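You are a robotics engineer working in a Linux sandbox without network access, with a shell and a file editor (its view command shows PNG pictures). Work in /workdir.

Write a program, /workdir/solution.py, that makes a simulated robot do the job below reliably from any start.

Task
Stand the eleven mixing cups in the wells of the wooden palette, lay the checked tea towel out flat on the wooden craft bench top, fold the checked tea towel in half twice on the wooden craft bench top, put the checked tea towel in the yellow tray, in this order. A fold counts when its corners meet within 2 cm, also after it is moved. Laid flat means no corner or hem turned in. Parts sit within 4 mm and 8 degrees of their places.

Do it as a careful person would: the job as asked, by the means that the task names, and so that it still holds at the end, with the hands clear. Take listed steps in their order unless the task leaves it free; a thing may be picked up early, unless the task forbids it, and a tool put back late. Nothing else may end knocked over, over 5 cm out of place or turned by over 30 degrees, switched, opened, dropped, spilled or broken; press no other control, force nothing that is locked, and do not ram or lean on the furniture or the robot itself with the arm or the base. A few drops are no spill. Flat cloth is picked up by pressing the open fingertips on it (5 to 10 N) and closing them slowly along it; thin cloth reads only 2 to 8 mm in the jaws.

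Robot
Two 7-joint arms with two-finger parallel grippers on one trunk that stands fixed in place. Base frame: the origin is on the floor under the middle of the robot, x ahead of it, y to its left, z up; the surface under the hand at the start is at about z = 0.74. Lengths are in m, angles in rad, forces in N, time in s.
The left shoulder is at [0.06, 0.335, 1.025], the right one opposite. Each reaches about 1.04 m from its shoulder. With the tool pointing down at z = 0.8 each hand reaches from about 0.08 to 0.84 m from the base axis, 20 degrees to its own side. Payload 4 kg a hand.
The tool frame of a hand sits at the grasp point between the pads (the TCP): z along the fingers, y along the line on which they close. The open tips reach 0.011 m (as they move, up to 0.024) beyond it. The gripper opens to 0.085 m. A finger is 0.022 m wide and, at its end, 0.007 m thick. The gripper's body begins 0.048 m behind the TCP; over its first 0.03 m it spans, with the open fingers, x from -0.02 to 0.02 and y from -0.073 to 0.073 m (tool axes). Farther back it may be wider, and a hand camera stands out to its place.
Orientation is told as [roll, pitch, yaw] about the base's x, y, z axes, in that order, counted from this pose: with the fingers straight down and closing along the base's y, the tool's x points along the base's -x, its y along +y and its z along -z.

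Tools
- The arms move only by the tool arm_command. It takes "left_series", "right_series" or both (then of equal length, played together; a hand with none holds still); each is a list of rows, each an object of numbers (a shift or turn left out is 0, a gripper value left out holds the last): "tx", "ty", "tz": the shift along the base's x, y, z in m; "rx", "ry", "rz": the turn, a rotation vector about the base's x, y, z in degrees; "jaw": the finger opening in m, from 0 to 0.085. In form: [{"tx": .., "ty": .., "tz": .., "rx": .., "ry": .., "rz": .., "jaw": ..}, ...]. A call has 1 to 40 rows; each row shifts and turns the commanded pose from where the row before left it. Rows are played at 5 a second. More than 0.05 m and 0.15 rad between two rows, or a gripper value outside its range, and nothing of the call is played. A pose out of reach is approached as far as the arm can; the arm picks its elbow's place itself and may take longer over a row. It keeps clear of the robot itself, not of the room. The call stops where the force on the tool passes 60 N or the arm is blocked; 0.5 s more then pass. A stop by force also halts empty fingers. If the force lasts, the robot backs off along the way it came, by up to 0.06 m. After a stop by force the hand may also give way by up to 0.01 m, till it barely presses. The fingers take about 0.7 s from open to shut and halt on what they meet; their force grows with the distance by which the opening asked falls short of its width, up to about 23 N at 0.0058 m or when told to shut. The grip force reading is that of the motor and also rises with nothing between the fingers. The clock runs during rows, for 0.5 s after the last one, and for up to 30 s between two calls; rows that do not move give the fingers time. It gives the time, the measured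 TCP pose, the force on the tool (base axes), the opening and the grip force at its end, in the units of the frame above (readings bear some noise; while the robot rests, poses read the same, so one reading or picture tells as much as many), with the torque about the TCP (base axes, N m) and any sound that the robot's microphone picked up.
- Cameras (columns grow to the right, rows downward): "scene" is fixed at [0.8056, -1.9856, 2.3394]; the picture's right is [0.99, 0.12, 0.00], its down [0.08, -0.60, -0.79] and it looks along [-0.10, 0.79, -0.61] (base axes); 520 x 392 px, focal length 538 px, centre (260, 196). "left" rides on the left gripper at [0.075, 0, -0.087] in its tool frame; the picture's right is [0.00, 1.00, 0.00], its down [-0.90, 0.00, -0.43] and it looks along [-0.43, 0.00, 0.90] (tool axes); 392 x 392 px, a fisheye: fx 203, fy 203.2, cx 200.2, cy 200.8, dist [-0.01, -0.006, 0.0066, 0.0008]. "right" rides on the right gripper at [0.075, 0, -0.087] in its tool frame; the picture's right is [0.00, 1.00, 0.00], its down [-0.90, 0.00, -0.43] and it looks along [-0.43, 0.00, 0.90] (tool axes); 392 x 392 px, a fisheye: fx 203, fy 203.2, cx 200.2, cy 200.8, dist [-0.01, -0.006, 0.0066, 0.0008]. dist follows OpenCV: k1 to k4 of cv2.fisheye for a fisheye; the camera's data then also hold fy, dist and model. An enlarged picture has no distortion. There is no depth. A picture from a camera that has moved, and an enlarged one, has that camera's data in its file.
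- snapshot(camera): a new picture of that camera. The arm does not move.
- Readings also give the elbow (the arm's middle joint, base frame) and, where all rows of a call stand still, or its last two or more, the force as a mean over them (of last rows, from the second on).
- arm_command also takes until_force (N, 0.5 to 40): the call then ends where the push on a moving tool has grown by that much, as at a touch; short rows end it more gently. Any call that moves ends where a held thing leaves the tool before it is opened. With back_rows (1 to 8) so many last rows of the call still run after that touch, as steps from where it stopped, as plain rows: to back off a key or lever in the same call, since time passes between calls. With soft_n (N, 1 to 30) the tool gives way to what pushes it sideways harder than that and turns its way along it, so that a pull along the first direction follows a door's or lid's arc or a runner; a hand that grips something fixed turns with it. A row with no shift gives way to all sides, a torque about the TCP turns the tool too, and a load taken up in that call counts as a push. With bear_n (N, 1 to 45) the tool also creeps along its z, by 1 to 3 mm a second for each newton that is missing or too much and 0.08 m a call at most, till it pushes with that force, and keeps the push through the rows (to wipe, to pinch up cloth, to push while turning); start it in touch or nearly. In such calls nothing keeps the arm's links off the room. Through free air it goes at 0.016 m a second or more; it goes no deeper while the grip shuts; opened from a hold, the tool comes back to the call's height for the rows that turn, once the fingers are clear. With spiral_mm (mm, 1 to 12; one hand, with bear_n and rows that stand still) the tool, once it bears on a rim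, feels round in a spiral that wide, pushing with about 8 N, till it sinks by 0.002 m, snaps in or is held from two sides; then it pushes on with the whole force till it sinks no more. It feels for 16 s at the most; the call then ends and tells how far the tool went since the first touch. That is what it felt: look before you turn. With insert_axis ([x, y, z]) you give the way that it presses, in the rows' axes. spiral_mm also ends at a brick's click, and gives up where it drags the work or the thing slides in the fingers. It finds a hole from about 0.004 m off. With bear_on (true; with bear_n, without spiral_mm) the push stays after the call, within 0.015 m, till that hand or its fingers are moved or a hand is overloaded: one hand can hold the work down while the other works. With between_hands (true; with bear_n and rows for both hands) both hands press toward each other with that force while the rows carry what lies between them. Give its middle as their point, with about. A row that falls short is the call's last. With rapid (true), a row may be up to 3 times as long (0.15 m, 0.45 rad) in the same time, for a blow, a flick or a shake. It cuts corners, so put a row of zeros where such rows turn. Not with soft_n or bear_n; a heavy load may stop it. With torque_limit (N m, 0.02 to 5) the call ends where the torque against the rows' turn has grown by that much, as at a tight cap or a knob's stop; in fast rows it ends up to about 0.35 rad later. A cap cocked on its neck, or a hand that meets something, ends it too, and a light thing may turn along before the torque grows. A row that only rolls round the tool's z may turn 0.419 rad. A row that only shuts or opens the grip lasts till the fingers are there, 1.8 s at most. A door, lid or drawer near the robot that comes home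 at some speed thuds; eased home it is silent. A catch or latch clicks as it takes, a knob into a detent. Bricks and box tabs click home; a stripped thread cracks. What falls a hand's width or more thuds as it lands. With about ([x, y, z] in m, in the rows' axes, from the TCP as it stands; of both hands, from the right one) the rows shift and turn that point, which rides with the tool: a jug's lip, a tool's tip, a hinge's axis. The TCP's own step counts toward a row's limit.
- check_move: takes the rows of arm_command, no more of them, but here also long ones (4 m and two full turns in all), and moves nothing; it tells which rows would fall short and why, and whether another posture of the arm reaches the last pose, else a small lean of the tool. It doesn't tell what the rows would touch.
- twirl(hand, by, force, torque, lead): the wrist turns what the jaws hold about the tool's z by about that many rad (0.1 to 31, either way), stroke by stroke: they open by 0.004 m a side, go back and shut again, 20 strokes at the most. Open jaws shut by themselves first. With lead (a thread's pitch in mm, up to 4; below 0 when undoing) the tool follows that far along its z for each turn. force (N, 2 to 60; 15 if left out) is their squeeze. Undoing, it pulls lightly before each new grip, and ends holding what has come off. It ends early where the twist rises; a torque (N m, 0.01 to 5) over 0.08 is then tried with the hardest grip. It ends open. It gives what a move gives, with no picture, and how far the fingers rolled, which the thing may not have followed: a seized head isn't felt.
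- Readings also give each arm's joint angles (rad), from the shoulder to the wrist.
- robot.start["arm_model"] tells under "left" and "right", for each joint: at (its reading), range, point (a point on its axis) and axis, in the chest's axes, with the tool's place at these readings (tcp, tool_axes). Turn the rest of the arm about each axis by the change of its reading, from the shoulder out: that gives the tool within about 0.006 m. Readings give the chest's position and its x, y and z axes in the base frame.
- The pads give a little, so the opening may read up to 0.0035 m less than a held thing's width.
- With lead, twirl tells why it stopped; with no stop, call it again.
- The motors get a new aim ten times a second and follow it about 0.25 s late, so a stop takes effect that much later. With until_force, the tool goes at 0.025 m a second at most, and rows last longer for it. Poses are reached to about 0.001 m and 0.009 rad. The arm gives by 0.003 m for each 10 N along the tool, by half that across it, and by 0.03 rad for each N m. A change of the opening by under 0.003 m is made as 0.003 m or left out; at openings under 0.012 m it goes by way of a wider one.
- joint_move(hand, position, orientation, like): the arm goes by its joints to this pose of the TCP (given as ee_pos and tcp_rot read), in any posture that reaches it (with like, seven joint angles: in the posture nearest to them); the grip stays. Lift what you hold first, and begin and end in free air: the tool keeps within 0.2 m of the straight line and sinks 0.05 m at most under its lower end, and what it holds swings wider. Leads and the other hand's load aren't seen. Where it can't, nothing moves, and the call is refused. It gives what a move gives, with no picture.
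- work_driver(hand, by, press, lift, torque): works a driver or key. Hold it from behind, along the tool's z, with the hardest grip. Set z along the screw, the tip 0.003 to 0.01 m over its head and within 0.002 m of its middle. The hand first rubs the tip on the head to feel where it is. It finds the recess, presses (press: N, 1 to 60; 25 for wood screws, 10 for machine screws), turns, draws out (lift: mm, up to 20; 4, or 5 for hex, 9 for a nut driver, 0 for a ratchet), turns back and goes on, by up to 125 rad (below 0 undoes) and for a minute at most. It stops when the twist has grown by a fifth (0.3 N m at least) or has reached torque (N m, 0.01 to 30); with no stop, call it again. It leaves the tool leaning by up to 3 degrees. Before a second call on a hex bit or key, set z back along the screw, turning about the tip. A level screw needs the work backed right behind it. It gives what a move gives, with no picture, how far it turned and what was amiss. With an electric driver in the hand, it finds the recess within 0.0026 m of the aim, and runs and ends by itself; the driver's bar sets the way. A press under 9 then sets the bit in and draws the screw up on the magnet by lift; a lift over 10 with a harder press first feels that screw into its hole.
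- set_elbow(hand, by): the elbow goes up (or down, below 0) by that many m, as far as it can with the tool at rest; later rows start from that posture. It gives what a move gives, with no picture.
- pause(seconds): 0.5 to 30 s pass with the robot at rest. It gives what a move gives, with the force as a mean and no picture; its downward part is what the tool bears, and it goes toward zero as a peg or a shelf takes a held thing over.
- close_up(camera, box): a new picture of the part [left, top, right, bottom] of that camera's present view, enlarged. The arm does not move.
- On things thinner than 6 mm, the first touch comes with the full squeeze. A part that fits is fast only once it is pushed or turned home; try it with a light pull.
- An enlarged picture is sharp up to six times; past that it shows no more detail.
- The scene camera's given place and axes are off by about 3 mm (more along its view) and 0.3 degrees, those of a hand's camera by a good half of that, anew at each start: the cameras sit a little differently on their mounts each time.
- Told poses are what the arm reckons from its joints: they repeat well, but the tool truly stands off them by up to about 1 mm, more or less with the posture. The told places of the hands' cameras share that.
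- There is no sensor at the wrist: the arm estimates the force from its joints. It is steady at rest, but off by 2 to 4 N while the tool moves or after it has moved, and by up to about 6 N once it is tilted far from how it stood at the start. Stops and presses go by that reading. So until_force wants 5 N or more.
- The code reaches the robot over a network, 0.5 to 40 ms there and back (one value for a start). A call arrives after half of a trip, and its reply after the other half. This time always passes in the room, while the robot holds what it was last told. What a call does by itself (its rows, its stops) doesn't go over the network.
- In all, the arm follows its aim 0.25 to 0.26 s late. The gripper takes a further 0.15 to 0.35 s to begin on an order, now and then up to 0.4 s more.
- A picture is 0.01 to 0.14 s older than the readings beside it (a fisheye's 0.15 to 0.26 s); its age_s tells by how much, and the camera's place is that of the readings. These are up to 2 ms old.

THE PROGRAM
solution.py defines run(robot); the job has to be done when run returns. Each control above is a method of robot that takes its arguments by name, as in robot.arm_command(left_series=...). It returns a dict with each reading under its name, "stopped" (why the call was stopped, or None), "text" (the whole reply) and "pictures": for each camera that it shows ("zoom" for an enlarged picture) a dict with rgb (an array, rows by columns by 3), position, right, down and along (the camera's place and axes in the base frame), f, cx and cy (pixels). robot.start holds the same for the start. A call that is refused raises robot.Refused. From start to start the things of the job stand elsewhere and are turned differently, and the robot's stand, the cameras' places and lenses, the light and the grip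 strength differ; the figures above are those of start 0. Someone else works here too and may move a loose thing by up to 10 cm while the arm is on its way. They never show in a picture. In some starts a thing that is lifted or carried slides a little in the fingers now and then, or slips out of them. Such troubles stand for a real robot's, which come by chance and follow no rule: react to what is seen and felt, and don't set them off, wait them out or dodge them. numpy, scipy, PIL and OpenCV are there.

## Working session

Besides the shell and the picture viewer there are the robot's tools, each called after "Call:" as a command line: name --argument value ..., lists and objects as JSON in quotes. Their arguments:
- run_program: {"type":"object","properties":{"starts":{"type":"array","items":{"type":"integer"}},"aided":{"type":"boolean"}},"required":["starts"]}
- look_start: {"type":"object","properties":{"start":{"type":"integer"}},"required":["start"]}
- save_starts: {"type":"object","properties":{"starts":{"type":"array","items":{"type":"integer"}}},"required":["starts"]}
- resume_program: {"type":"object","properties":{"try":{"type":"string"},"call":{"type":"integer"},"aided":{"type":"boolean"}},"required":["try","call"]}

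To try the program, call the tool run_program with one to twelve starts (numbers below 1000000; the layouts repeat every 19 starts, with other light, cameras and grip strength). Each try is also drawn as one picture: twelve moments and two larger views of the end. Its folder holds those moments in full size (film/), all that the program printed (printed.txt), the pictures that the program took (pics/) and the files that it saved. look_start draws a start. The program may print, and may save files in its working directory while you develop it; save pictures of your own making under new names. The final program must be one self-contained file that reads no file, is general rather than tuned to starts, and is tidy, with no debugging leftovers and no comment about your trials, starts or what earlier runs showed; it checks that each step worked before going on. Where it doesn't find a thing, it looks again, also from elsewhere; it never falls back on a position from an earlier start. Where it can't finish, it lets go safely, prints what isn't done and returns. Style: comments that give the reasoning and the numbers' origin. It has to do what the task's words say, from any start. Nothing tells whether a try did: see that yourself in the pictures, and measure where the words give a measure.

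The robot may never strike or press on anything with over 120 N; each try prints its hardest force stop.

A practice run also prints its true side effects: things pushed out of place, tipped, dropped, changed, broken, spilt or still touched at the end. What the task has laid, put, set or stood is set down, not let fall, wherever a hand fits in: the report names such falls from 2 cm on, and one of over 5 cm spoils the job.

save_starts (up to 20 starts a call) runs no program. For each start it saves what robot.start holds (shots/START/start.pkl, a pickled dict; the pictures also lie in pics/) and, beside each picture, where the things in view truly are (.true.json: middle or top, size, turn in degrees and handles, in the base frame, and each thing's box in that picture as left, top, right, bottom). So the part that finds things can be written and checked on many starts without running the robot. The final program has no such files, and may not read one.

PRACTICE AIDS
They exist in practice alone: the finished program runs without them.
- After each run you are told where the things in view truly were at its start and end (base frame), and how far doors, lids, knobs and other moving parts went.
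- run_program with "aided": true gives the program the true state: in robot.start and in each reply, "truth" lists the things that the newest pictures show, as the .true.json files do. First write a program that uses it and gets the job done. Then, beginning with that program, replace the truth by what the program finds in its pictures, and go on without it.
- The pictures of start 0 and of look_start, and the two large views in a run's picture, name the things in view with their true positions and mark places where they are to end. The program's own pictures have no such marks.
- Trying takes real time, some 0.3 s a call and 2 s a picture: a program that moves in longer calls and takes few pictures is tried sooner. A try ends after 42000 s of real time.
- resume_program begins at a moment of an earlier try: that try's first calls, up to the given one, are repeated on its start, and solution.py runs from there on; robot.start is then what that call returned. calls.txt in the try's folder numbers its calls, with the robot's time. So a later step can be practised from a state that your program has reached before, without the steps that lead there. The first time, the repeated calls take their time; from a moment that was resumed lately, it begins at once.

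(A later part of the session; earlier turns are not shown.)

View /workdir/view/m.jpg

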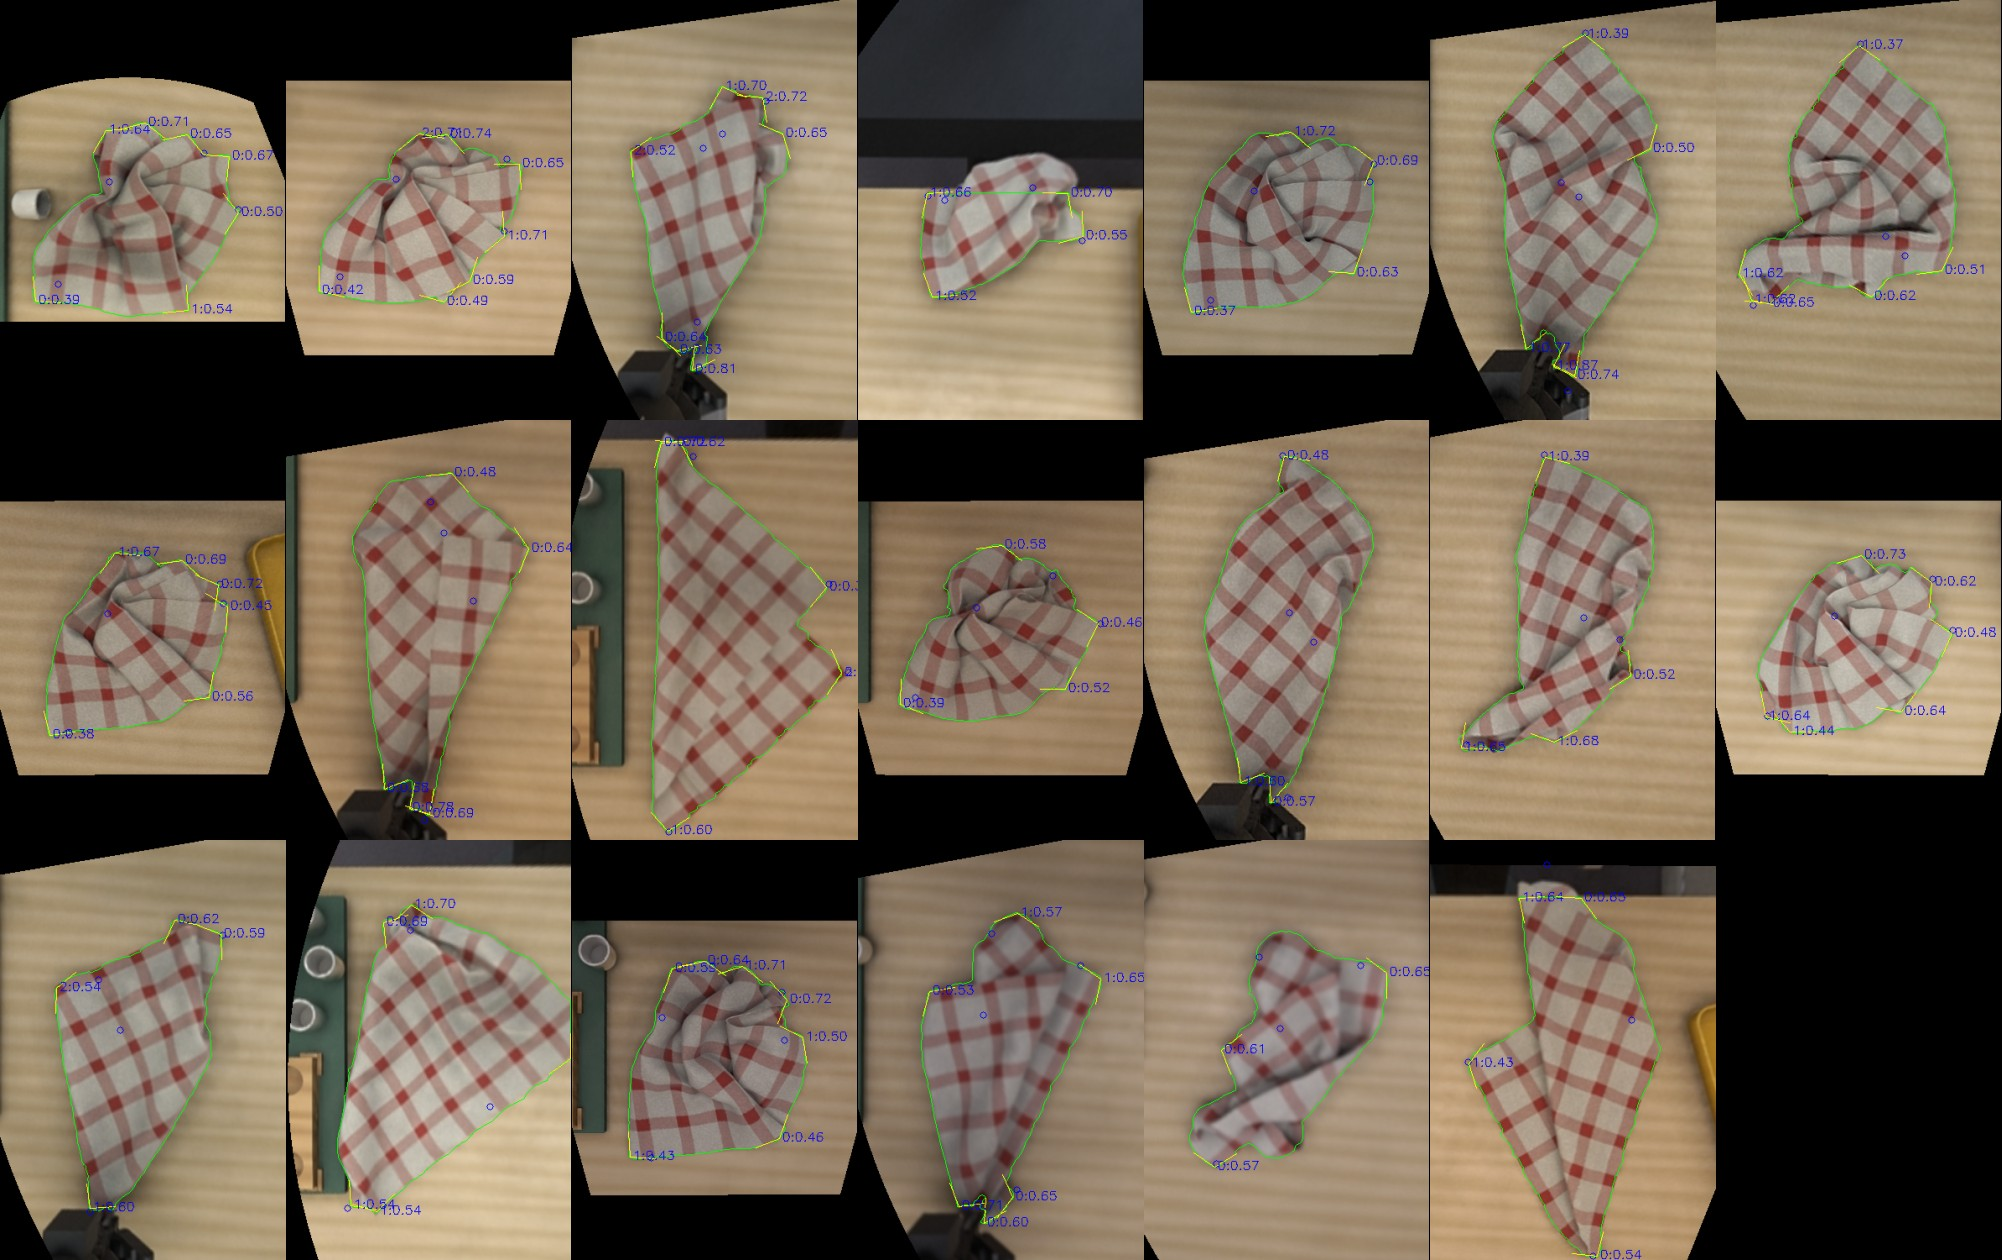

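```bash
cd /workdir; ls -la src dev runs; wc -l src/* dev/*.py
```

```text
dev:
total 96
drwxr-xr-x 2 agent agent  4096 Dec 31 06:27 .
drwxr-xr-x 9 agent agent  4096 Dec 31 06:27 ..
-rw-r--r-- 1 agent agent   559 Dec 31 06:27 build.py
-rw-r--r-- 1 agent agent  2250 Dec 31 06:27 hooks.py
-rw-r--r-- 1 agent agent  2642 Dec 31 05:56 kin.py
-rw-r--r-- 1 agent agent   932 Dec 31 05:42 mont.py
-rw-r--r-- 1 agent agent 29577 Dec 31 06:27 sol.py
-rw-r--r-- 1 agent agent   681 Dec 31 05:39 summ.py
-rw-r--r-- 1 agent agent   941 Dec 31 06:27 t_corner.py
-rw-r--r-- 1 agent agent  1099 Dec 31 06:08 vis.py
-rw-r--r-- 1 agent agent  1472 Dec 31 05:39 x1.py
-rw-r--r-- 1 agent agent   749 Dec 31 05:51 x2.py
-rw-r--r-- 1 agent agent  1448 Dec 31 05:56 x3.py
-rw-r--r-- 1 agent agent   389 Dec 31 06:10 x4.py
-rw-r--r-- 1 agent agent 10102 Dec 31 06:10 x_base.py

runs:
total 60
drwxr-xr-x 15 agent agent 4096 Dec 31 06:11 .
drwxr-xr-x  9 agent agent 4096 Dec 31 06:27 ..
drwxr-xr-x  4 agent agent 4096 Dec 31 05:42 002_start0
drwxr-xr-x  4 agent agent 4096 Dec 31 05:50 003_start0
drwxr-xr-x  4 agent agent 4096 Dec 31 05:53 004_start17
drwxr-xr-x  4 agent agent 4096 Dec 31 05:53 004_start2
drwxr-xr-x  4 agent agent 4096 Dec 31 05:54 004_start3
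drwxr-xr-x  4 agent agent 4096 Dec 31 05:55 004_start5
drwxr-xr-x  4 agent agent 4096 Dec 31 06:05 005_start14
drwxr-xr-x  4 agent agent 4096 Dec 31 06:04 005_start16
drwxr-xr-x  4 agent agent 4096 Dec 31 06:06 005_start18
drwxr-xr-x  4 agent agent 4096 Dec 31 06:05 005_start2
drwxr-xr-x  4 agent agent 4096 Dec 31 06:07 005_start5
drwxr-xr-x  4 agent agent 4096 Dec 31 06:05 005_start9
drwxr-xr-x  4 agent agent 4096 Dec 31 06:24 006_start18

src:
total 48
drwxr-xr-x 2 agent agent 4096 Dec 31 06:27 .
drwxr-xr-x 9 agent agent 4096 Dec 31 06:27 ..
-rw-r--r-- 1 agent agent 1682 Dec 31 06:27 p0_head.py
-rw-r--r-- 1 agent agent 8904 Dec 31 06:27 p1_arms.py
-rw-r--r-- 1 agent agent 5580 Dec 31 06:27 p2_views.py
-rw-r--r-- 1 agent agent 5467 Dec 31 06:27 p3_bench.py
-rw-r--r-- 1 agent agent 5693 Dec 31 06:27 p6_towel_seen.py
   57 src/p0_head.py
  183 src/p1_arms.py
  124 src/p2_views.py
  121 src/p3_bench.py
  109 src/p6_towel_seen.py
   10 dev/build.py
   33 dev/hooks.py
   45 dev/kin.py
   15 dev/mont.py
  635 dev/sol.py
   11 dev/summ.py
   17 dev/t_corner.py
   20 dev/vis.py
   21 dev/x1.py
   13 dev/x2.py
   18 dev/x3.py
    8 dev/x4.py
  171 dev/x_base.py
 1611 total
```

```bash
cd /workdir; cat src/p0_head.py src/p1_arms.py src/p2_views.py
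```

```text
"""Stand eleven mixing cups in a palette, then spread, fold and put away a tea towel.

Everything is found with the two hand cameras: the scene camera stands somewhere else at
each start and may see next to nothing. Their pictures are projected onto level planes of
known height, which gives metric top views without any depth.

Lengths are in m, forces in N and angles in degrees, unless a comment says otherwise.
"""
import itertools
from dataclasses import dataclass

import cv2
import numpy as np
from scipy import ndimage
from scipy.optimize import least_squares
from scipy.spatial.transform import Rotation

HANDS = ("left", "right")
SIDE = {"left": 1, "right": -1}
OTHER = {"left": "right", "right": "left"}
BENCH_Z = 0.74  # from the robot's data sheet


class Trouble(Exception):
    """A step did not go as planned; the caller may look again and retry."""


class Slipped(Trouble):
    """What a hand held has left its fingers."""


def unit(vector):
    vector = np.asarray(vector, float)
    return vector / max(np.linalg.norm(vector), 1e-12)


def direction(angle):
    """The level unit vector at this angle from the base's x."""
    return np.array([np.cos(np.radians(angle)), np.sin(np.radians(angle))])


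def bearing(vector):
    return float(np.degrees(np.arctan2(vector[1], vector[0])))


def wrap(angle, about=0.0, period=360.0):
    """The equivalent of an angle that lies nearest to `about`."""
    return about + (angle - about + period / 2) % period - period / 2


def cross(a, b):
    return a[0] * b[1] - a[1] * b[0]


def at_height(xy, z):
    xy = np.asarray(xy, float)[..., :2]
    return np.concatenate([xy, np.full(xy.shape[:-1] + (1,), z)], axis=-1)
# ----------------------------------------------------------------------------------------
# Arms
#
# A pose is [x, y, z, heading, lean about x, lean about y] of the TCP. With no lean the
# fingers point down, the camera sits towards the heading and the jaws close across it.
# The heading is never wrapped, so a path cannot wind the wrist the wrong way round.
# ----------------------------------------------------------------------------------------

SHOULDER = {hand: np.array([0.06, 0.335 * SIDE[hand], 1.025]) for hand in HANDS}
UPPER_ARM, FOREARM, WRIST_TO_TCP = 0.421, 0.314, 0.310  # between the arm model's joints
FINGER_WIDTH, FINGER_THICKNESS, JAW_MAX = 0.022, 0.007, 0.085
CAMERA_IN_TOOL = np.array([0.075, 0.0, -0.087])
ROW_KEYS = ("tx", "ty", "tz", "rx", "ry", "rz")
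ROW_SHIFT, ROW_TURN, CALL_ROWS = 0.048, 8.3, 40  # just inside arm_command's limits


def tip_length(opening):
    """How far the fingertips reach beyond the TCP: they swing on an arc, fitted to the
    data sheet's 0.024 m when shut and 0.011 m when open."""
    return 0.024 - 0.055 + np.sqrt(0.055 ** 2 - (opening / 2 - 0.007) ** 2)


def tool_axes(pose):
    lean = Rotation.from_rotvec([pose[4], pose[5], 0.0], degrees=True)
    turn = Rotation.from_euler("z", pose[3], degrees=True)
    return (lean * turn).as_matrix() @ np.diag([1.0, -1.0, -1.0])


def tool_pose(point, heading, lean=0.0, towards=None, offset=(0.0, 0.0, 0.0)):
    """The pose that puts `offset` (tool frame) at `point`, with the fingers swung by `lean`
    from straight down towards a bearing (by default the heading)."""
    x, y = lean * direction(heading if towards is None else towards)
    pose = np.array([0.0, 0.0, 0.0, heading, y, -x])
    pose[:3] = np.asarray(point, float) - tool_axes(pose) @ np.asarray(offset, float)
    return pose


def shifted(pose, x=0.0, y=0.0, z=0.0):
    return pose + np.array([x, y, z, 0.0, 0.0, 0.0])


def azimuth(hand, point):
    """The heading at which the last joint is in the middle of its range."""
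    return bearing(np.asarray(point)[:2] - SHOULDER[hand][:2])


def in_reach(hand, pose):
    """Whether the arm, elbow up, holds this pose with its joints short of their ends."""
    fingers = tool_axes(pose)[:, 2]
    wrist = pose[:3] - WRIST_TO_TCP * fingers - SHOULDER[hand]
    span = np.linalg.norm(wrist)
    if not 0.265 < span < 0.722:  # the elbow's range allows 0.244 to 0.735
        return False
    along = wrist / span
    cosine = (UPPER_ARM ** 2 + span ** 2 - FOREARM ** 2) / (2 * UPPER_ARM * span)
    upward = unit(np.array([0.0, 0.0, 1.0]) - along[2] * along)
    elbow = UPPER_ARM * (cosine * along + np.sqrt(1 - cosine ** 2) * upward)
    return unit(wrist - elbow) @ fingers > np.cos(1.9)  # joint 6 ends at 2.04 rad


def reaching_pose(hand, point, heading, offset):
    """A pose in free air, leaning away from the shoulder no more than the reach demands."""
    for lean in sorted(range(-40, 65, 5), key=abs):
        pose = tool_pose(point, heading, lean, azimuth(hand, point), offset)
        if in_reach(hand, pose):
            return pose
    raise Trouble(f"the {hand} hand cannot reach {np.round(point, 2)}")


class Arms:
    """Absolute moves on top of arm_command's relative rows."""

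    def __init__(self, robot):
        self.robot = robot
        self.readings = robot.start
        self.aim = {}      # the commanded pose, which the robot does not tell
        self.samples = {}  # how many readings that estimate rests on
        if "t" not in self.readings: self.readings = robot.pause(seconds=0.5)  # DEV
        for hand in HANDS:
            self.resync(hand, 0.0)

    def call(self, control, **arguments):
        try:
            reply = getattr(self.robot, control)(**arguments)
        except self.robot.Refused as refusal:
            raise Trouble(f"{control} was refused: {refusal}") from refusal
        if "t" in reply:
            self.readings = reply
        dev_call(control, arguments, reply)  # DEV
        return reply

    def opening(self, hand):
        return self.readings[f"{hand}_gripper_width"]

    def force(self, hand):
        return np.array(self.readings[f"{hand}_wrist_force"])

    def pose(self, hand, near_heading=None):
        """The measured pose."""
        told = Rotation.from_euler("xyz", self.readings[f"{hand}_tcp_rot"])
        up = told.apply([0.0, 0.0, 1.0])
        lean = unit([-up[1], up[0], 0.0]) * np.arccos(np.clip(up[2], -1.0, 1.0))
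        heading = bearing((Rotation.from_rotvec(-lean) * told).apply([-1.0, 0.0, 0.0]))
        heading = wrap(heading, self.aim[hand][3] if near_heading is None else near_heading)
        return np.array([*self.readings[f"{hand}_ee_pos"], heading, *np.degrees(lean[:2])])

    def resync(self, hand, near_heading=None):
        self.aim[hand] = self.pose(hand, near_heading)
        self.samples[hand] = 0

    def rows(self, paths, shift, turn):
        """Rows through the hands' waypoints, in step, and the pose that each row aims at."""
        aims = {hand: [self.aim[hand]] for hand in paths}
        for waypoints in zip(*(np.atleast_2d(path) for path in paths.values())):
            legs = [goal - aims[hand][-1] for hand, goal in zip(paths, waypoints)]
            need = max(max(np.linalg.norm(leg[:3]) / shift,
                           (abs(leg[3]) + np.linalg.norm(leg[4:])) / turn) for leg in legs)
            for hand, goal in zip(paths, waypoints):
                aims[hand].extend(np.linspace(aims[hand][-1], goal, int(need) + 2)[1:])
        rows = {hand: [] for hand in paths}
        for hand, poses in aims.items():
            for a, b in zip(poses, poses[1:]):
                swing = Rotation.from_matrix(tool_axes(b) @ tool_axes(a).T)
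                values = [*(b - a)[:3], *swing.as_rotvec(degrees=True)]
                rows[hand].append(dict(zip(ROW_KEYS, map(float, values))))
        return rows, aims

    def can_move(self, paths):
        rows, _ = self.rows(paths, 0.3, 45.0)
        reply = self.call("check_move", **{f"{hand}_series": rows[hand] for hand in paths})
        return not any("would fall short" in key for key in reply)

    def move(self, paths, jaw=None, step=ROW_SHIFT, rapid=False, **options):
        """Take each hand through its waypoints. Returns False if until_force ended the
        move, and raises Trouble if anything else kept a hand from arriving."""
        if rapid:  # twice the plain pace: quick, yet the arms settle within the call
            rows, aims = self.rows(paths, 2 * step, 2.5 * ROW_TURN)
            options["rapid"] = True
        else:
            rows, aims = self.rows(paths, step, ROW_TURN)
        for hand in paths:
            width = jaw.get(hand) if isinstance(jaw, dict) else jaw
            if width is not None:
                rows[hand][0]["jaw"] = float(width)
        for first in range(0, len(next(iter(rows.values()))), CALL_ROWS):
            part = {f"{hand}_series": rows[hand][first:first + CALL_ROWS] for hand in paths}
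            reply = self.call("arm_command", **part, **options)
            why = reply["stopped"] or next((f"{key}: {reply[key]}" for key in reply
                                            if "out of reach" in key), None)
            if why:
                for hand in paths:
                    passed = np.array(aims[hand][first:first + CALL_ROWS + 1])[:, 3]
                    self.resync(hand, (passed.min() + passed.max()) / 2)
                if "as much as was asked" in why:
                    return False
                raise (Slipped if "left the tool" in why else Trouble)(why)
        for hand in paths:
            # Readings scatter by 1 mm about the commanded pose, so they are averaged.
            goal = aims[hand][-1]
            self.samples[hand] = min(self.samples[hand] + 1, 6)
            self.aim[hand] = goal + (self.pose(hand, goal[3]) - goal) / self.samples[hand]
        return True

    def shift(self, hands, x=0.0, y=0.0, z=0.0, **options):
        return self.move({hand: shifted(self.aim[hand], x, y, z) for hand in hands}, **options)

    def set_jaws(self, hands, *widths, **options):
        """One standing row for each of the widths."""
        rows = [{"jaw": float(width)} for width in widths]
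        reply = self.call("arm_command", **{f"{hand}_series": rows for hand in hands}, **options)
        if options or reply["stopped"]:
            for hand in hands:
                self.resync(hand)

    def wait(self, seconds):
        self.call("pause", seconds=seconds)

    def go_home(self, hand):
        """Into a known posture, elbow up and every rolling joint near the middle of its
        range: the arms may start with the wrist wound almost to either of its ends."""
        self.call("joint_move", hand=hand, position=[0.42, 0.335 * SIDE[hand], 1.08],
                  orientation=[0.0, 0.0, np.pi], like=[0.0, 0.2, 0.0, 1.6, 0.0, 1.3, 0.0])
        self.resync(hand, 0.0)
# ----------------------------------------------------------------------------------------
# Cameras and top views
# ----------------------------------------------------------------------------------------

def camera_coordinates(picture, points):
    offset = np.asarray(points, float) - picture["position"]
    return offset @ picture["right"], offset @ picture["down"], offset @ picture["along"]


def project(picture, points):
    """Pixel (column, row) of points in the base frame."""
    x, y, z = camera_coordinates(picture, points)
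    if picture.get("model") == "fisheye":
        radius = np.hypot(x, y) + 1e-12
        angle = np.arctan2(radius, z)
        scale = angle * np.polyval([*picture["dist"][::-1], 1.0], angle ** 2) / radius
    else:
        scale = 1.0 / np.maximum(z, 1e-6)
    return np.stack([picture["cx"] + picture["f"] * x * scale,
                     picture["cy"] + picture.get("fy", picture["f"]) * y * scale], axis=-1)


def colours(rgb, blur=0.8):
    """Redness log(R/G), yellowness log(G/B) and log brightness. Ratios are the same in sun
    and shade, and a camera's colour cast only adds a constant to them."""
    logs = np.log(cv2.GaussianBlur(rgb.astype(np.float32), (0, 0), blur) + 4.0)
    return logs[..., 0] - logs[..., 1], logs[..., 1] - logs[..., 2], logs.max(axis=-1)


def disc(radius):
    size = 2 * max(1, round(radius)) + 1
    return cv2.getStructuringElement(cv2.MORPH_ELLIPSE, (size, size))


def opened(mask, radius):
    return cv2.morphologyEx(mask.astype(np.uint8), cv2.MORPH_OPEN, disc(radius)) > 0


def closed(mask, radius):
    return cv2.morphologyEx(mask.astype(np.uint8), cv2.MORPH_CLOSE, disc(radius)) > 0


def largest_part(mask, weight=None):
    """The connected part of a mask that is biggest, or that holds most of `weight`."""
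    labels, count = ndimage.label(mask)
    sizes = ndimage.sum(mask if weight is None else weight, labels, range(1, count + 1))
    return labels == 1 + np.argmax(sizes) if count else mask


class TopView:
    """Hand camera pictures projected onto a level plane: rows run along x, columns along y.
    Where pictures overlap, the later one wins."""

    def __init__(self, pictures, low, high, z, cell):
        self.low, self.z, self.cell = np.asarray(low, float), z, cell
        self.eye = np.asarray(pictures[-1]["position"])
        axes = [np.arange(a, b, cell) for a, b in zip(low, high)]
        self.xy = np.stack(np.meshgrid(*axes, indexing="ij"), axis=-1)
        points = at_height(self.xy, z)
        self.rgb = np.zeros(points.shape, np.uint8)
        self.seen = np.zeros(points.shape[:2], bool)
        for picture in pictures:
            pixels = project(picture, points).astype(np.float32)
            x, y, along = camera_coordinates(picture, points)
            # The hand's own fingers begin 7 degrees below the lens axis, and the fisheye's
            # image circle ends 59 degrees from it.
            good = (y < 0.12 * along) & (np.hypot(x, y) < 1.65 * along)
            good &= np.all((pixels >= 0) & (pixels <= picture["rgb"].shape[0] - 1), axis=-1)
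            self.rgb[good] = cv2.remap(picture["rgb"], pixels, None, cv2.INTER_LINEAR)[good]
            self.seen |= good
        self.redness, self.yellowness, self.brightness = colours(self.rgb)

    def sample(self, layer, xy):
        """A layer's values at points of the plane."""
        index = np.moveaxis((np.asarray(xy) - self.low) / self.cell, -1, 0)
        return ndimage.map_coordinates(layer, index, output=float, order=1, mode="nearest")

    def outline(self, mask):
        """The longest outline in a mask, counter-clockwise, a point for each cell."""
        contours, _ = cv2.findContours(mask.astype(np.uint8), cv2.RETR_EXTERNAL,
                                       cv2.CHAIN_APPROX_NONE)
        return self.low + self.cell * max(contours, key=len)[:, 0, ::-1]

    def area(self, mask):
        return np.count_nonzero(mask) * self.cell ** 2


class Eyes:
    """The hand cameras."""

    def __init__(self, arms):
        self.arms = arms

    def snapshot(self, hand):
        return self.arms.call("snapshot", camera=hand)["pictures"][hand]

    def close_up(self, hand, overview, points):
        """An enlarged picture that shows these points; `overview` is the present view."""
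        pixels = project(overview, points)
        size = overview["rgb"].shape[0]
        low = np.clip(pixels.min(axis=0), 0, size - 20)
        high = np.clip(pixels.max(axis=0), low + 20, size)
        reply = self.arms.call("close_up", camera=hand, box=[*map(float, low), *map(float, high)])
        return reply["pictures"]["zoom"]

    def pictures(self, hand, low, high, z, tiles):
        """An overview and close-ups that cover a rectangle in tiles x tiles parts."""
        pictures = [self.snapshot(hand)]
        size = (np.asarray(high) - low) / max(tiles, 1)
        for tile in itertools.product(range(tiles), repeat=2):
            corners = low + size * (np.array([[0, 0], [0, 1], [1, 0], [1, 1]]) + tile)
            pictures.append(self.close_up(hand, pictures[0], at_height(corners, z)))
        return pictures


def viewing_pose(hand, xy, height, heading=0.0):
    """The pose with the camera this high above a point of the bench. With the fingers down
    it sees 31 degrees to either side along the heading, and far more across it."""
    return reaching_pose(hand, at_height(xy, BENCH_Z + height), heading, CAMERA_IN_TOOL)


def resting_pose(hand):
    """Out of the other hand's way and sight."""
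    return tool_pose([0.42, 0.42 * SIDE[hand], 1.03], 0.0)
```

```bash
cd /workdir; cat src/p3_bench.py src/p6_towel_seen.py dev/hooks.py dev/build.py dev/t_corner.py
```

```text
# ----------------------------------------------------------------------------------------
# The bench, the green board and the tray. Their sizes are measured, their places are not
# known beforehand.
# ----------------------------------------------------------------------------------------

BOARD_SIZE, BOARD_Z = (0.35, 0.27), BENCH_Z + 0.011
TRAY_SIZE, TRAY_FLOOR_Z, TRAY_RIM_Z = (0.27, 0.22), BENCH_Z + 0.004, BENCH_Z + 0.024


@dataclass
class Rectangle:
    centre: np.ndarray
    angle: float  # of the long side
    size: tuple

    @classmethod
    def around(cls, points):
        centre, size, angle = cv2.minAreaRect(np.asarray(points, np.float32) * 1000)
        if size[0] < size[1]:
            size, angle = size[::-1], angle + 90
        return cls(np.array(centre) / 1000, wrap(angle, period=180), tuple(np.array(size) / 1000))

    @property
    def axes(self):
        return np.array([direction(self.angle), direction(self.angle + 90)])

    @property
    def corners(self):
        signs = np.array([[-1, -1], [1, -1], [1, 1], [-1, 1]])
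        return self.centre + (signs * self.size / 2) @ self.axes

    def outside(self, xy):
        """How far points lie beyond the sides; negative inside."""
        local = (np.asarray(xy)[..., :2] - self.centre) @ self.axes.T
        return np.max(np.abs(local) - np.array(self.size) / 2, axis=-1)


def green_mask(view):
    """The board has a redness of -0.3, everything else on the bench one above -0.05."""
    return opened(view.seen & (view.redness < -0.12) & (view.yellowness > 0.03), 1)


def board_mask(view):
    return largest_part(closed(green_mask(view), 0.02 / view.cell))


def tray_mask(view):
    """The tray's yellowness is above 0.7, that of the woods below 0.55."""
    return largest_part(opened(view.seen & (view.yellowness > 0.62) & (view.redness < 0.4), 2))


def find_rectangle(eyes, hand, name, mask_of, size, z, near=None):
    """Find a coloured rectangle of known size: look, move over what shows of it and look
    again until it shows whole. Where nothing shows, the hand searches its side of the bench."""
    side = SIDE[hand]
    search = [(0.48, 0.33 * side), (0.48, 0.05 * side), (0.62, 0.33 * side), (0.40, 0.45 * side)]
    spot = search.pop(0) if near is None else near
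    for _ in range(8):
        eyes.arms.move({hand: viewing_pose(hand, spot, 0.43)}, jaw=JAW_MAX, rapid=True)
        view = TopView([eyes.snapshot(hand)], np.subtract(spot, (0.3, 0.45)),
                       np.add(spot, (0.3, 0.45)), z, 0.0015)
        mask = mask_of(view)
        if view.area(mask) > 0.1 * size[0] * size[1]:
            found = Rectangle.around(view.outline(mask))
            log(name, found)  # DEV
            whole = np.abs(np.subtract(found.size, size)).max() < 0.02
            if whole and np.linalg.norm(found.centre - spot) < 0.06:
                return Rectangle(found.centre, found.angle, size), view
            if np.linalg.norm(found.centre - spot) > 0.01:
                spot = found.centre
                continue
        if not search:
            break
        spot = search.pop(0)
    raise Trouble(f"the {name} was not found")


def find_board(eyes, near=None):
    return find_rectangle(eyes, "right", "green board", board_mask, BOARD_SIZE, BOARD_Z, near)


def find_tray(eyes, near=None):
    return find_rectangle(eyes, "left", "yellow tray", tray_mask, TRAY_SIZE, TRAY_RIM_Z, near)


def wood_extent(view):
    """The least x and the greatest y of the bench top in a view; the floor and the walls
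    beyond its edges are grey, with a yellowness 0.2 below the wood's."""
    warm = view.seen & (view.yellowness > 0.15) & (view.redness > 0.05)
    wood = warm & (view.yellowness > np.percentile(view.yellowness[warm], 30) - 0.09)
    xy = view.xy[opened(wood, 0.006 / view.cell)]
    xy = view.eye[:2] + (xy - view.eye[:2]) * (view.eye[2] - BENCH_Z) / (view.eye[2] - view.z)
    return np.percentile(xy[:, 0], 0.5), np.percentile(xy[:, 1], 99.8)


def slide_tray(eyes, tray, goal):
    """Take the tray by the middle of its right-hand wall, slide its centre to `goal` and
    return where it is then seen."""
    arms = eyes.arms
    for _ in range(3):
        if np.linalg.norm(tray.centre - goal) < 0.012:
            return tray
        heading = wrap(tray.angle, period=90)
        half = tray.size[1 if abs(heading - tray.angle) < 45 else 0] / 2
        wall = tray.centre - (half - 0.002) * direction(heading + 90)  # the wall is 3 mm thick
        grip = tool_pose(at_height(wall, TRAY_FLOOR_Z + 0.006), heading,
                         offset=(0, 0, tip_length(0)))
        arms.move({"left": shifted(grip, z=0.07)}, jaw=0.03, rapid=True)
        # The tray may have been moved meanwhile: yellow must begin right at the wall.
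        view = TopView([eyes.snapshot("left")], wall - 0.08, wall + 0.08, TRAY_RIM_Z, 0.002)
        wrong = view.seen & (tray_mask(view) != (tray.outside(view.xy) < 0))
        if view.area(wrong) < 0.1 * view.area(view.seen):
            arms.move({"left": shifted(grip, z=0.02)})
            if arms.move({"left": grip}, until_force=8):
                arms.set_jaws(["left"], 0, 0, 0)
                if 0.001 < arms.opening("left") < 0.006:
                    arms.shift(["left"], *(goal - tray.centre), step=0.02)
                arms.set_jaws(["left"], 0.025)
        arms.shift(["left"], z=0.07)
        tray, _ = find_tray(eyes, goal)
    raise Trouble("the tray did not slide to where it should")
# ----------------------------------------------------------------------------------------
# Seeing the towel
#
# It measures 8 x 6 checks. A pink stripe runs along two sides of every check, and stripes
# are red where they cross. So one corner has a stripe along both its hems, the opposite
# one along neither, and the other two along one hem each.
# ----------------------------------------------------------------------------------------

CHECK, STRIPE = 0.0485, 0.0145
TOWEL_LENGTH, TOWEL_WIDTH = 8 * CHECK, 6 * CHECK
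TOWEL_DIAGONAL = np.hypot(TOWEL_LENGTH, TOWEL_WIDTH)
CLOTH_Z = BENCH_Z + 0.002


def stripe_at(distance):
    """1 on a stripe and 0 off it, at this distance from a striped hem; blurred like a picture."""
    off_middle = np.abs(wrap(distance - STRIPE / 2, period=CHECK))
    return np.clip(0.5 + (STRIPE / 2 - off_middle) / 0.004, 0.0, 1.0)


@dataclass
class Corner:
    """A point that juts out of the towel's outline."""
    point: np.ndarray
    hems: np.ndarray  # unit vectors along its two sides
    stripes: int      # along how many of them a stripe runs
    misfit: float     # how unlike a real, flat corner it looks

    @property
    def real(self):
        return self.misfit < 0.2

    @property
    def inward(self):
        return unit(self.hems.sum(axis=0))

    def hems_towards(self, point):
        """The hem that leads towards a point, then the other one."""
        return self.hems[np.argsort(self.hems @ (self.point - point))]


class TowelView(TopView):
    """A top view with the towel picked out."""

    def __init__(self, pictures, low, high, edge_x, z=CLOTH_Z):
        super().__init__(pictures, low, high, z, 0.001)
        usable = self.seen & (self.xy[..., 0] > edge_x)
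        # The grippers are black; the red squares have a redness near 1, the woods below 0.45.
        usable &= self.brightness > np.median(self.brightness[usable]) - 0.95
        squares = opened(usable & (self.redness > 0.6) & (self.yellowness < 0.3), 2)
        if self.area(squares) < STRIPE ** 2:
            raise Trouble("the towel is not in sight")
        # The cloth next to the red squares shows what its colours are in this light.
        beside = usable & (cv2.dilate(squares.astype(np.uint8), disc(12)) > 0)
        beside &= self.redness < 0.5
        cloth_level = np.percentile(self.yellowness[beside], 35)
        paleness = np.clip((cloth_level + 0.16 - self.yellowness) / 0.12, 0.0, 1.0)
        self.white = np.percentile(self.redness[beside & (paleness > 0.5)], 15)
        pale = opened((usable & (paleness > 0.5) & (self.redness > self.white - 0.15)) | squares, 2)
        self.cloth = ndimage.binary_fill_holes(largest_part(closed(pale, 2), squares))
        self.bare = usable & (paleness < 0.5)
        self.cover = cv2.GaussianBlur(np.float32(~self.bare | self.cloth), (0, 0), 1.5)
        # 0 for white, 1 for pink and 2 for red: the number of stripes at each place.
        self.stripes = np.interp(self.redness - self.white, [0.03, 0.27, 0.85], [0, 1, 2])
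        self.edge = self.outline(self.cloth)
        self.centre = self.xy[self.cloth].mean(axis=0)

    def corners(self):
        """The sharp points of the outline, those most like a real corner first."""
        edge = ndimage.gaussian_filter1d(self.edge, 2.0, axis=0, mode="wrap")
        ahead, behind = np.roll(edge, -18, axis=0) - edge, np.roll(edge, 18, axis=0) - edge
        angles = np.degrees(np.arctan2(cross(ahead.T, behind.T), (ahead * behind).sum(axis=1)))
        angles %= 360
        sharpest = angles == ndimage.minimum_filter1d(angles, 25, mode="wrap")
        found = [self.match_corner(edge[i], bearing(ahead[i]), bearing(ahead[i]) + angles[i])
                 for i in np.flatnonzero(sharpest & (angles < max(135, angles.min() + 15)))]
        return sorted(found, key=lambda corner: corner.misfit)

    def match_corner(self, point, first, second):
        """Fit the pattern of each kind of corner, with bare bench around it, to a point of
        the outline whose sides run at these bearings."""
        steps = np.arange(-0.009, 0.075, 0.003)
        u, v = (grid.ravel() for grid in np.meshgrid(steps, steps))
        depth = np.minimum(u, v)
        on_cloth = (depth > 0.002) & (u + v < 0.105)
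        by_hem = (depth < 0.01) & (u + v < 0.045)
        cover = np.clip(0.5 + depth[by_hem] / 0.004, 0.0, 1.0)

        def misfits(fit, pattern):
            xy = (point + fit[:2] + np.outer(u * fit[4], direction(fit[2]))
                  + np.outer(v * fit[5], direction(fit[3])))
            return np.concatenate([
                (self.sample(self.stripes, xy[on_cloth]) - pattern) / np.sqrt(on_cloth.sum()),
                (self.sample(self.cover, xy[by_hem]) - cover) / np.sqrt(2 * by_hem.sum()),
                # Cloth shears and wrinkles a little, but hardly stretches.
                [(fit[3] - fit[2] - 90) / 150, fit[4] - 1, fit[5] - 1]])

        middle = (first + second) / 2
        matches = []
        for striped in itertools.product((1, -1), repeat=2):
            pattern = (stripe_at(striped[0] * u) + stripe_at(striped[1] * v))[on_cloth]
            best = least_squares(misfits, [0, 0, middle - 45, middle + 45, 1, 1], args=(pattern,),
                                 x_scale=[0.002, 0.002, 4, 4, 0.05, 0.05], max_nfev=20)
            matches.append(Corner(point + best.x[:2], np.array([direction(a) for a in best.x[2:4]]),
                                  striped.count(1), float(np.linalg.norm(best.fun))))
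        corner = min(matches, key=lambda match: match.misfit)
        if not corner.real:
            corner.point, corner.hems = point, np.array([direction(first), direction(second)])
        return corner
# ---- dev hooks ----
import time as _time, pickle as _pickle
_T0=_time.time(); _LOG=open('log.txt','a',buffering=1); DEV=dict(t=0,calls=0,truth=[],n=0)
np.set_printoptions(precision=4,suppress=True,linewidth=200,legacy='1.25')
def log(*a):
    print(f"[{DEV['calls']} {DEV['t']:.0f}s {_time.time()-_T0:.0f}r]",*[round(x,4) if isinstance(x,float) else x for x in a],file=_LOG)
def dev_call(c,args,r):
    DEV['calls']+=1; DEV['t']=r.get('t',DEV['t'])
    if r.get('truth'): DEV['truth']=r['truth']
    x=[f'{k}: {v}' for k,v in r.items() if 'out of reach' in k or 'fall short' in k or 'sound' in k or 'hear' in k]
    if r['stopped'] or x: log('  !!',c,(r['stopped'] or '')[:110],*[s[:200] for s in x])
def true_thing(name):
    return next((t for t in DEV['truth'] if name in t['name']),None)
def log_towel(tag=''):
    t=true_thing('tea towel')
    if t: log('  TRUE',tag,t['own_corners'],t['lies_open'],t['top_z'])
def dump(tag,**data):
    DEV['n']+=1; _pickle.dump(dict(data,truth=DEV['truth']),open(f"d{DEV['n']:03d}_{tag}.pkl",'wb'))
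def show(tag,view,lines=(),texts=()):
    DEV['n']+=1; im=view.rgb[...,::-1].copy()
    px=lambda p: np.round((np.asarray(p)[...,:2]-view.low)[...,::-1]/view.cell).astype(np.int32)
    for pts,col in lines: cv2.polylines(im,[px(pts)],False,col,1,cv2.LINE_AA)
    for p,s in texts:
        for col,th in(((0,0,0),3),((255,255,255),1)): cv2.putText(im,s,tuple(int(v) for v in np.minimum(px(p)+4,[im.shape[1]-8*len(s),im.shape[0]-3])),0,0.45,col,th)
    cv2.imwrite(f"v{DEV['n']:03d}_{tag}_{DEV['calls']}.jpg",im)
def scene_shot(arms,p,r=0.3):
    if 'sc' not in DEV: DEV['sc']=arms.robot.start['pictures'].get('scene') or arms.call('snapshot',camera='scene')['pictures']['scene']
    c=DEV['sc']; u,v=project(c,p); w=c['f']*r/camera_coordinates(c,p)[2]
    rep=arms.call('close_up',camera='scene',box=[float(x) for x in(max(0,u-w*1.3),max(0,v-w),min(520,u+w*1.3),min(392,v+w))])
    DEV['n']+=1; cv2.imwrite(f"v{DEV['n']:03d}_scene_{DEV['calls']}.jpg",rep['pictures']['zoom']['rgb'][...,::-1])
def hand_shot(arms,h,tag,box=(110,130,290,310)):
    rep=arms.call('close_up',camera=h,box=list(box))
    DEV['n']+=1; cv2.imwrite(f"v{DEV['n']:03d}_{tag}_{DEV['calls']}.jpg",rep['pictures']['zoom']['rgb'][...,::-1])
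import sys,glob
parts=[open(f).read().strip('\n') for f in sorted(glob.glob('/workdir/src/p*.py'))]
s='\n\n\n'.join(parts)+'\n'
if sys.argv[1:]==['final']:
    s=''.join(l for l in s.splitlines(True) if not l.rstrip().endswith('# DEV'))
else:
    open('/workdir/dev/sol.py','w').write(s+open('/workdir/dev/hooks.py').read().replace("open('log.txt','a',buffering=1)","__import__('sys').stdout"))
    s+=open('/workdir/dev/hooks.py').read()+''.join(open(f).read() for f in sys.argv[1:])
compile(s,'solution.py','exec')
open('/workdir/solution.py','w').write(s)
from sol import *
import vis,glob,time
from mont import mont
ims=[]
for f in sorted(glob.glob('../runs/005*/*s[012]*Z.pkl')+glob.glob('../runs/006*/*_bleftZ.pkl')+glob.glob('../runs/002*/r006*')):
    p,r=vis.load(f); t=vis.towel(r); c=np.array(t['centre'][:2]); t0=time.time()
    v=TowelView([p],c-[0.25,0.17],c+[0.25,0.17],0.25); C=v.corners()
    im=v.rgb[...,::-1].copy(); px=lambda p: np.round((np.asarray(p)[...,:2]-v.low)[...,::-1]/v.cell).astype(np.int32)
    cv2.polylines(im,[px(v.edge)],True,(0,255,0),1)
    T=np.array(t['own_corners'])
    for q in T: cv2.circle(im,tuple(px(q).tolist()),4,(255,0,0),1)
    for k in C:
        cv2.polylines(im,[px([k.point+0.03*k.hems[0],k.point,k.point+0.03*k.hems[1]])],False,(0,0,0) if k.real else (0,255,255),1)
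        cv2.putText(im,f'{k.stripes}:{k.misfit:.2f}',tuple((px(k.point)+3).tolist()),0,0.5,(255,0,0),1)
    ims.append(im)
print(time.time()-t0)
mont(ims,'../view/m.jpg',7,420)
```

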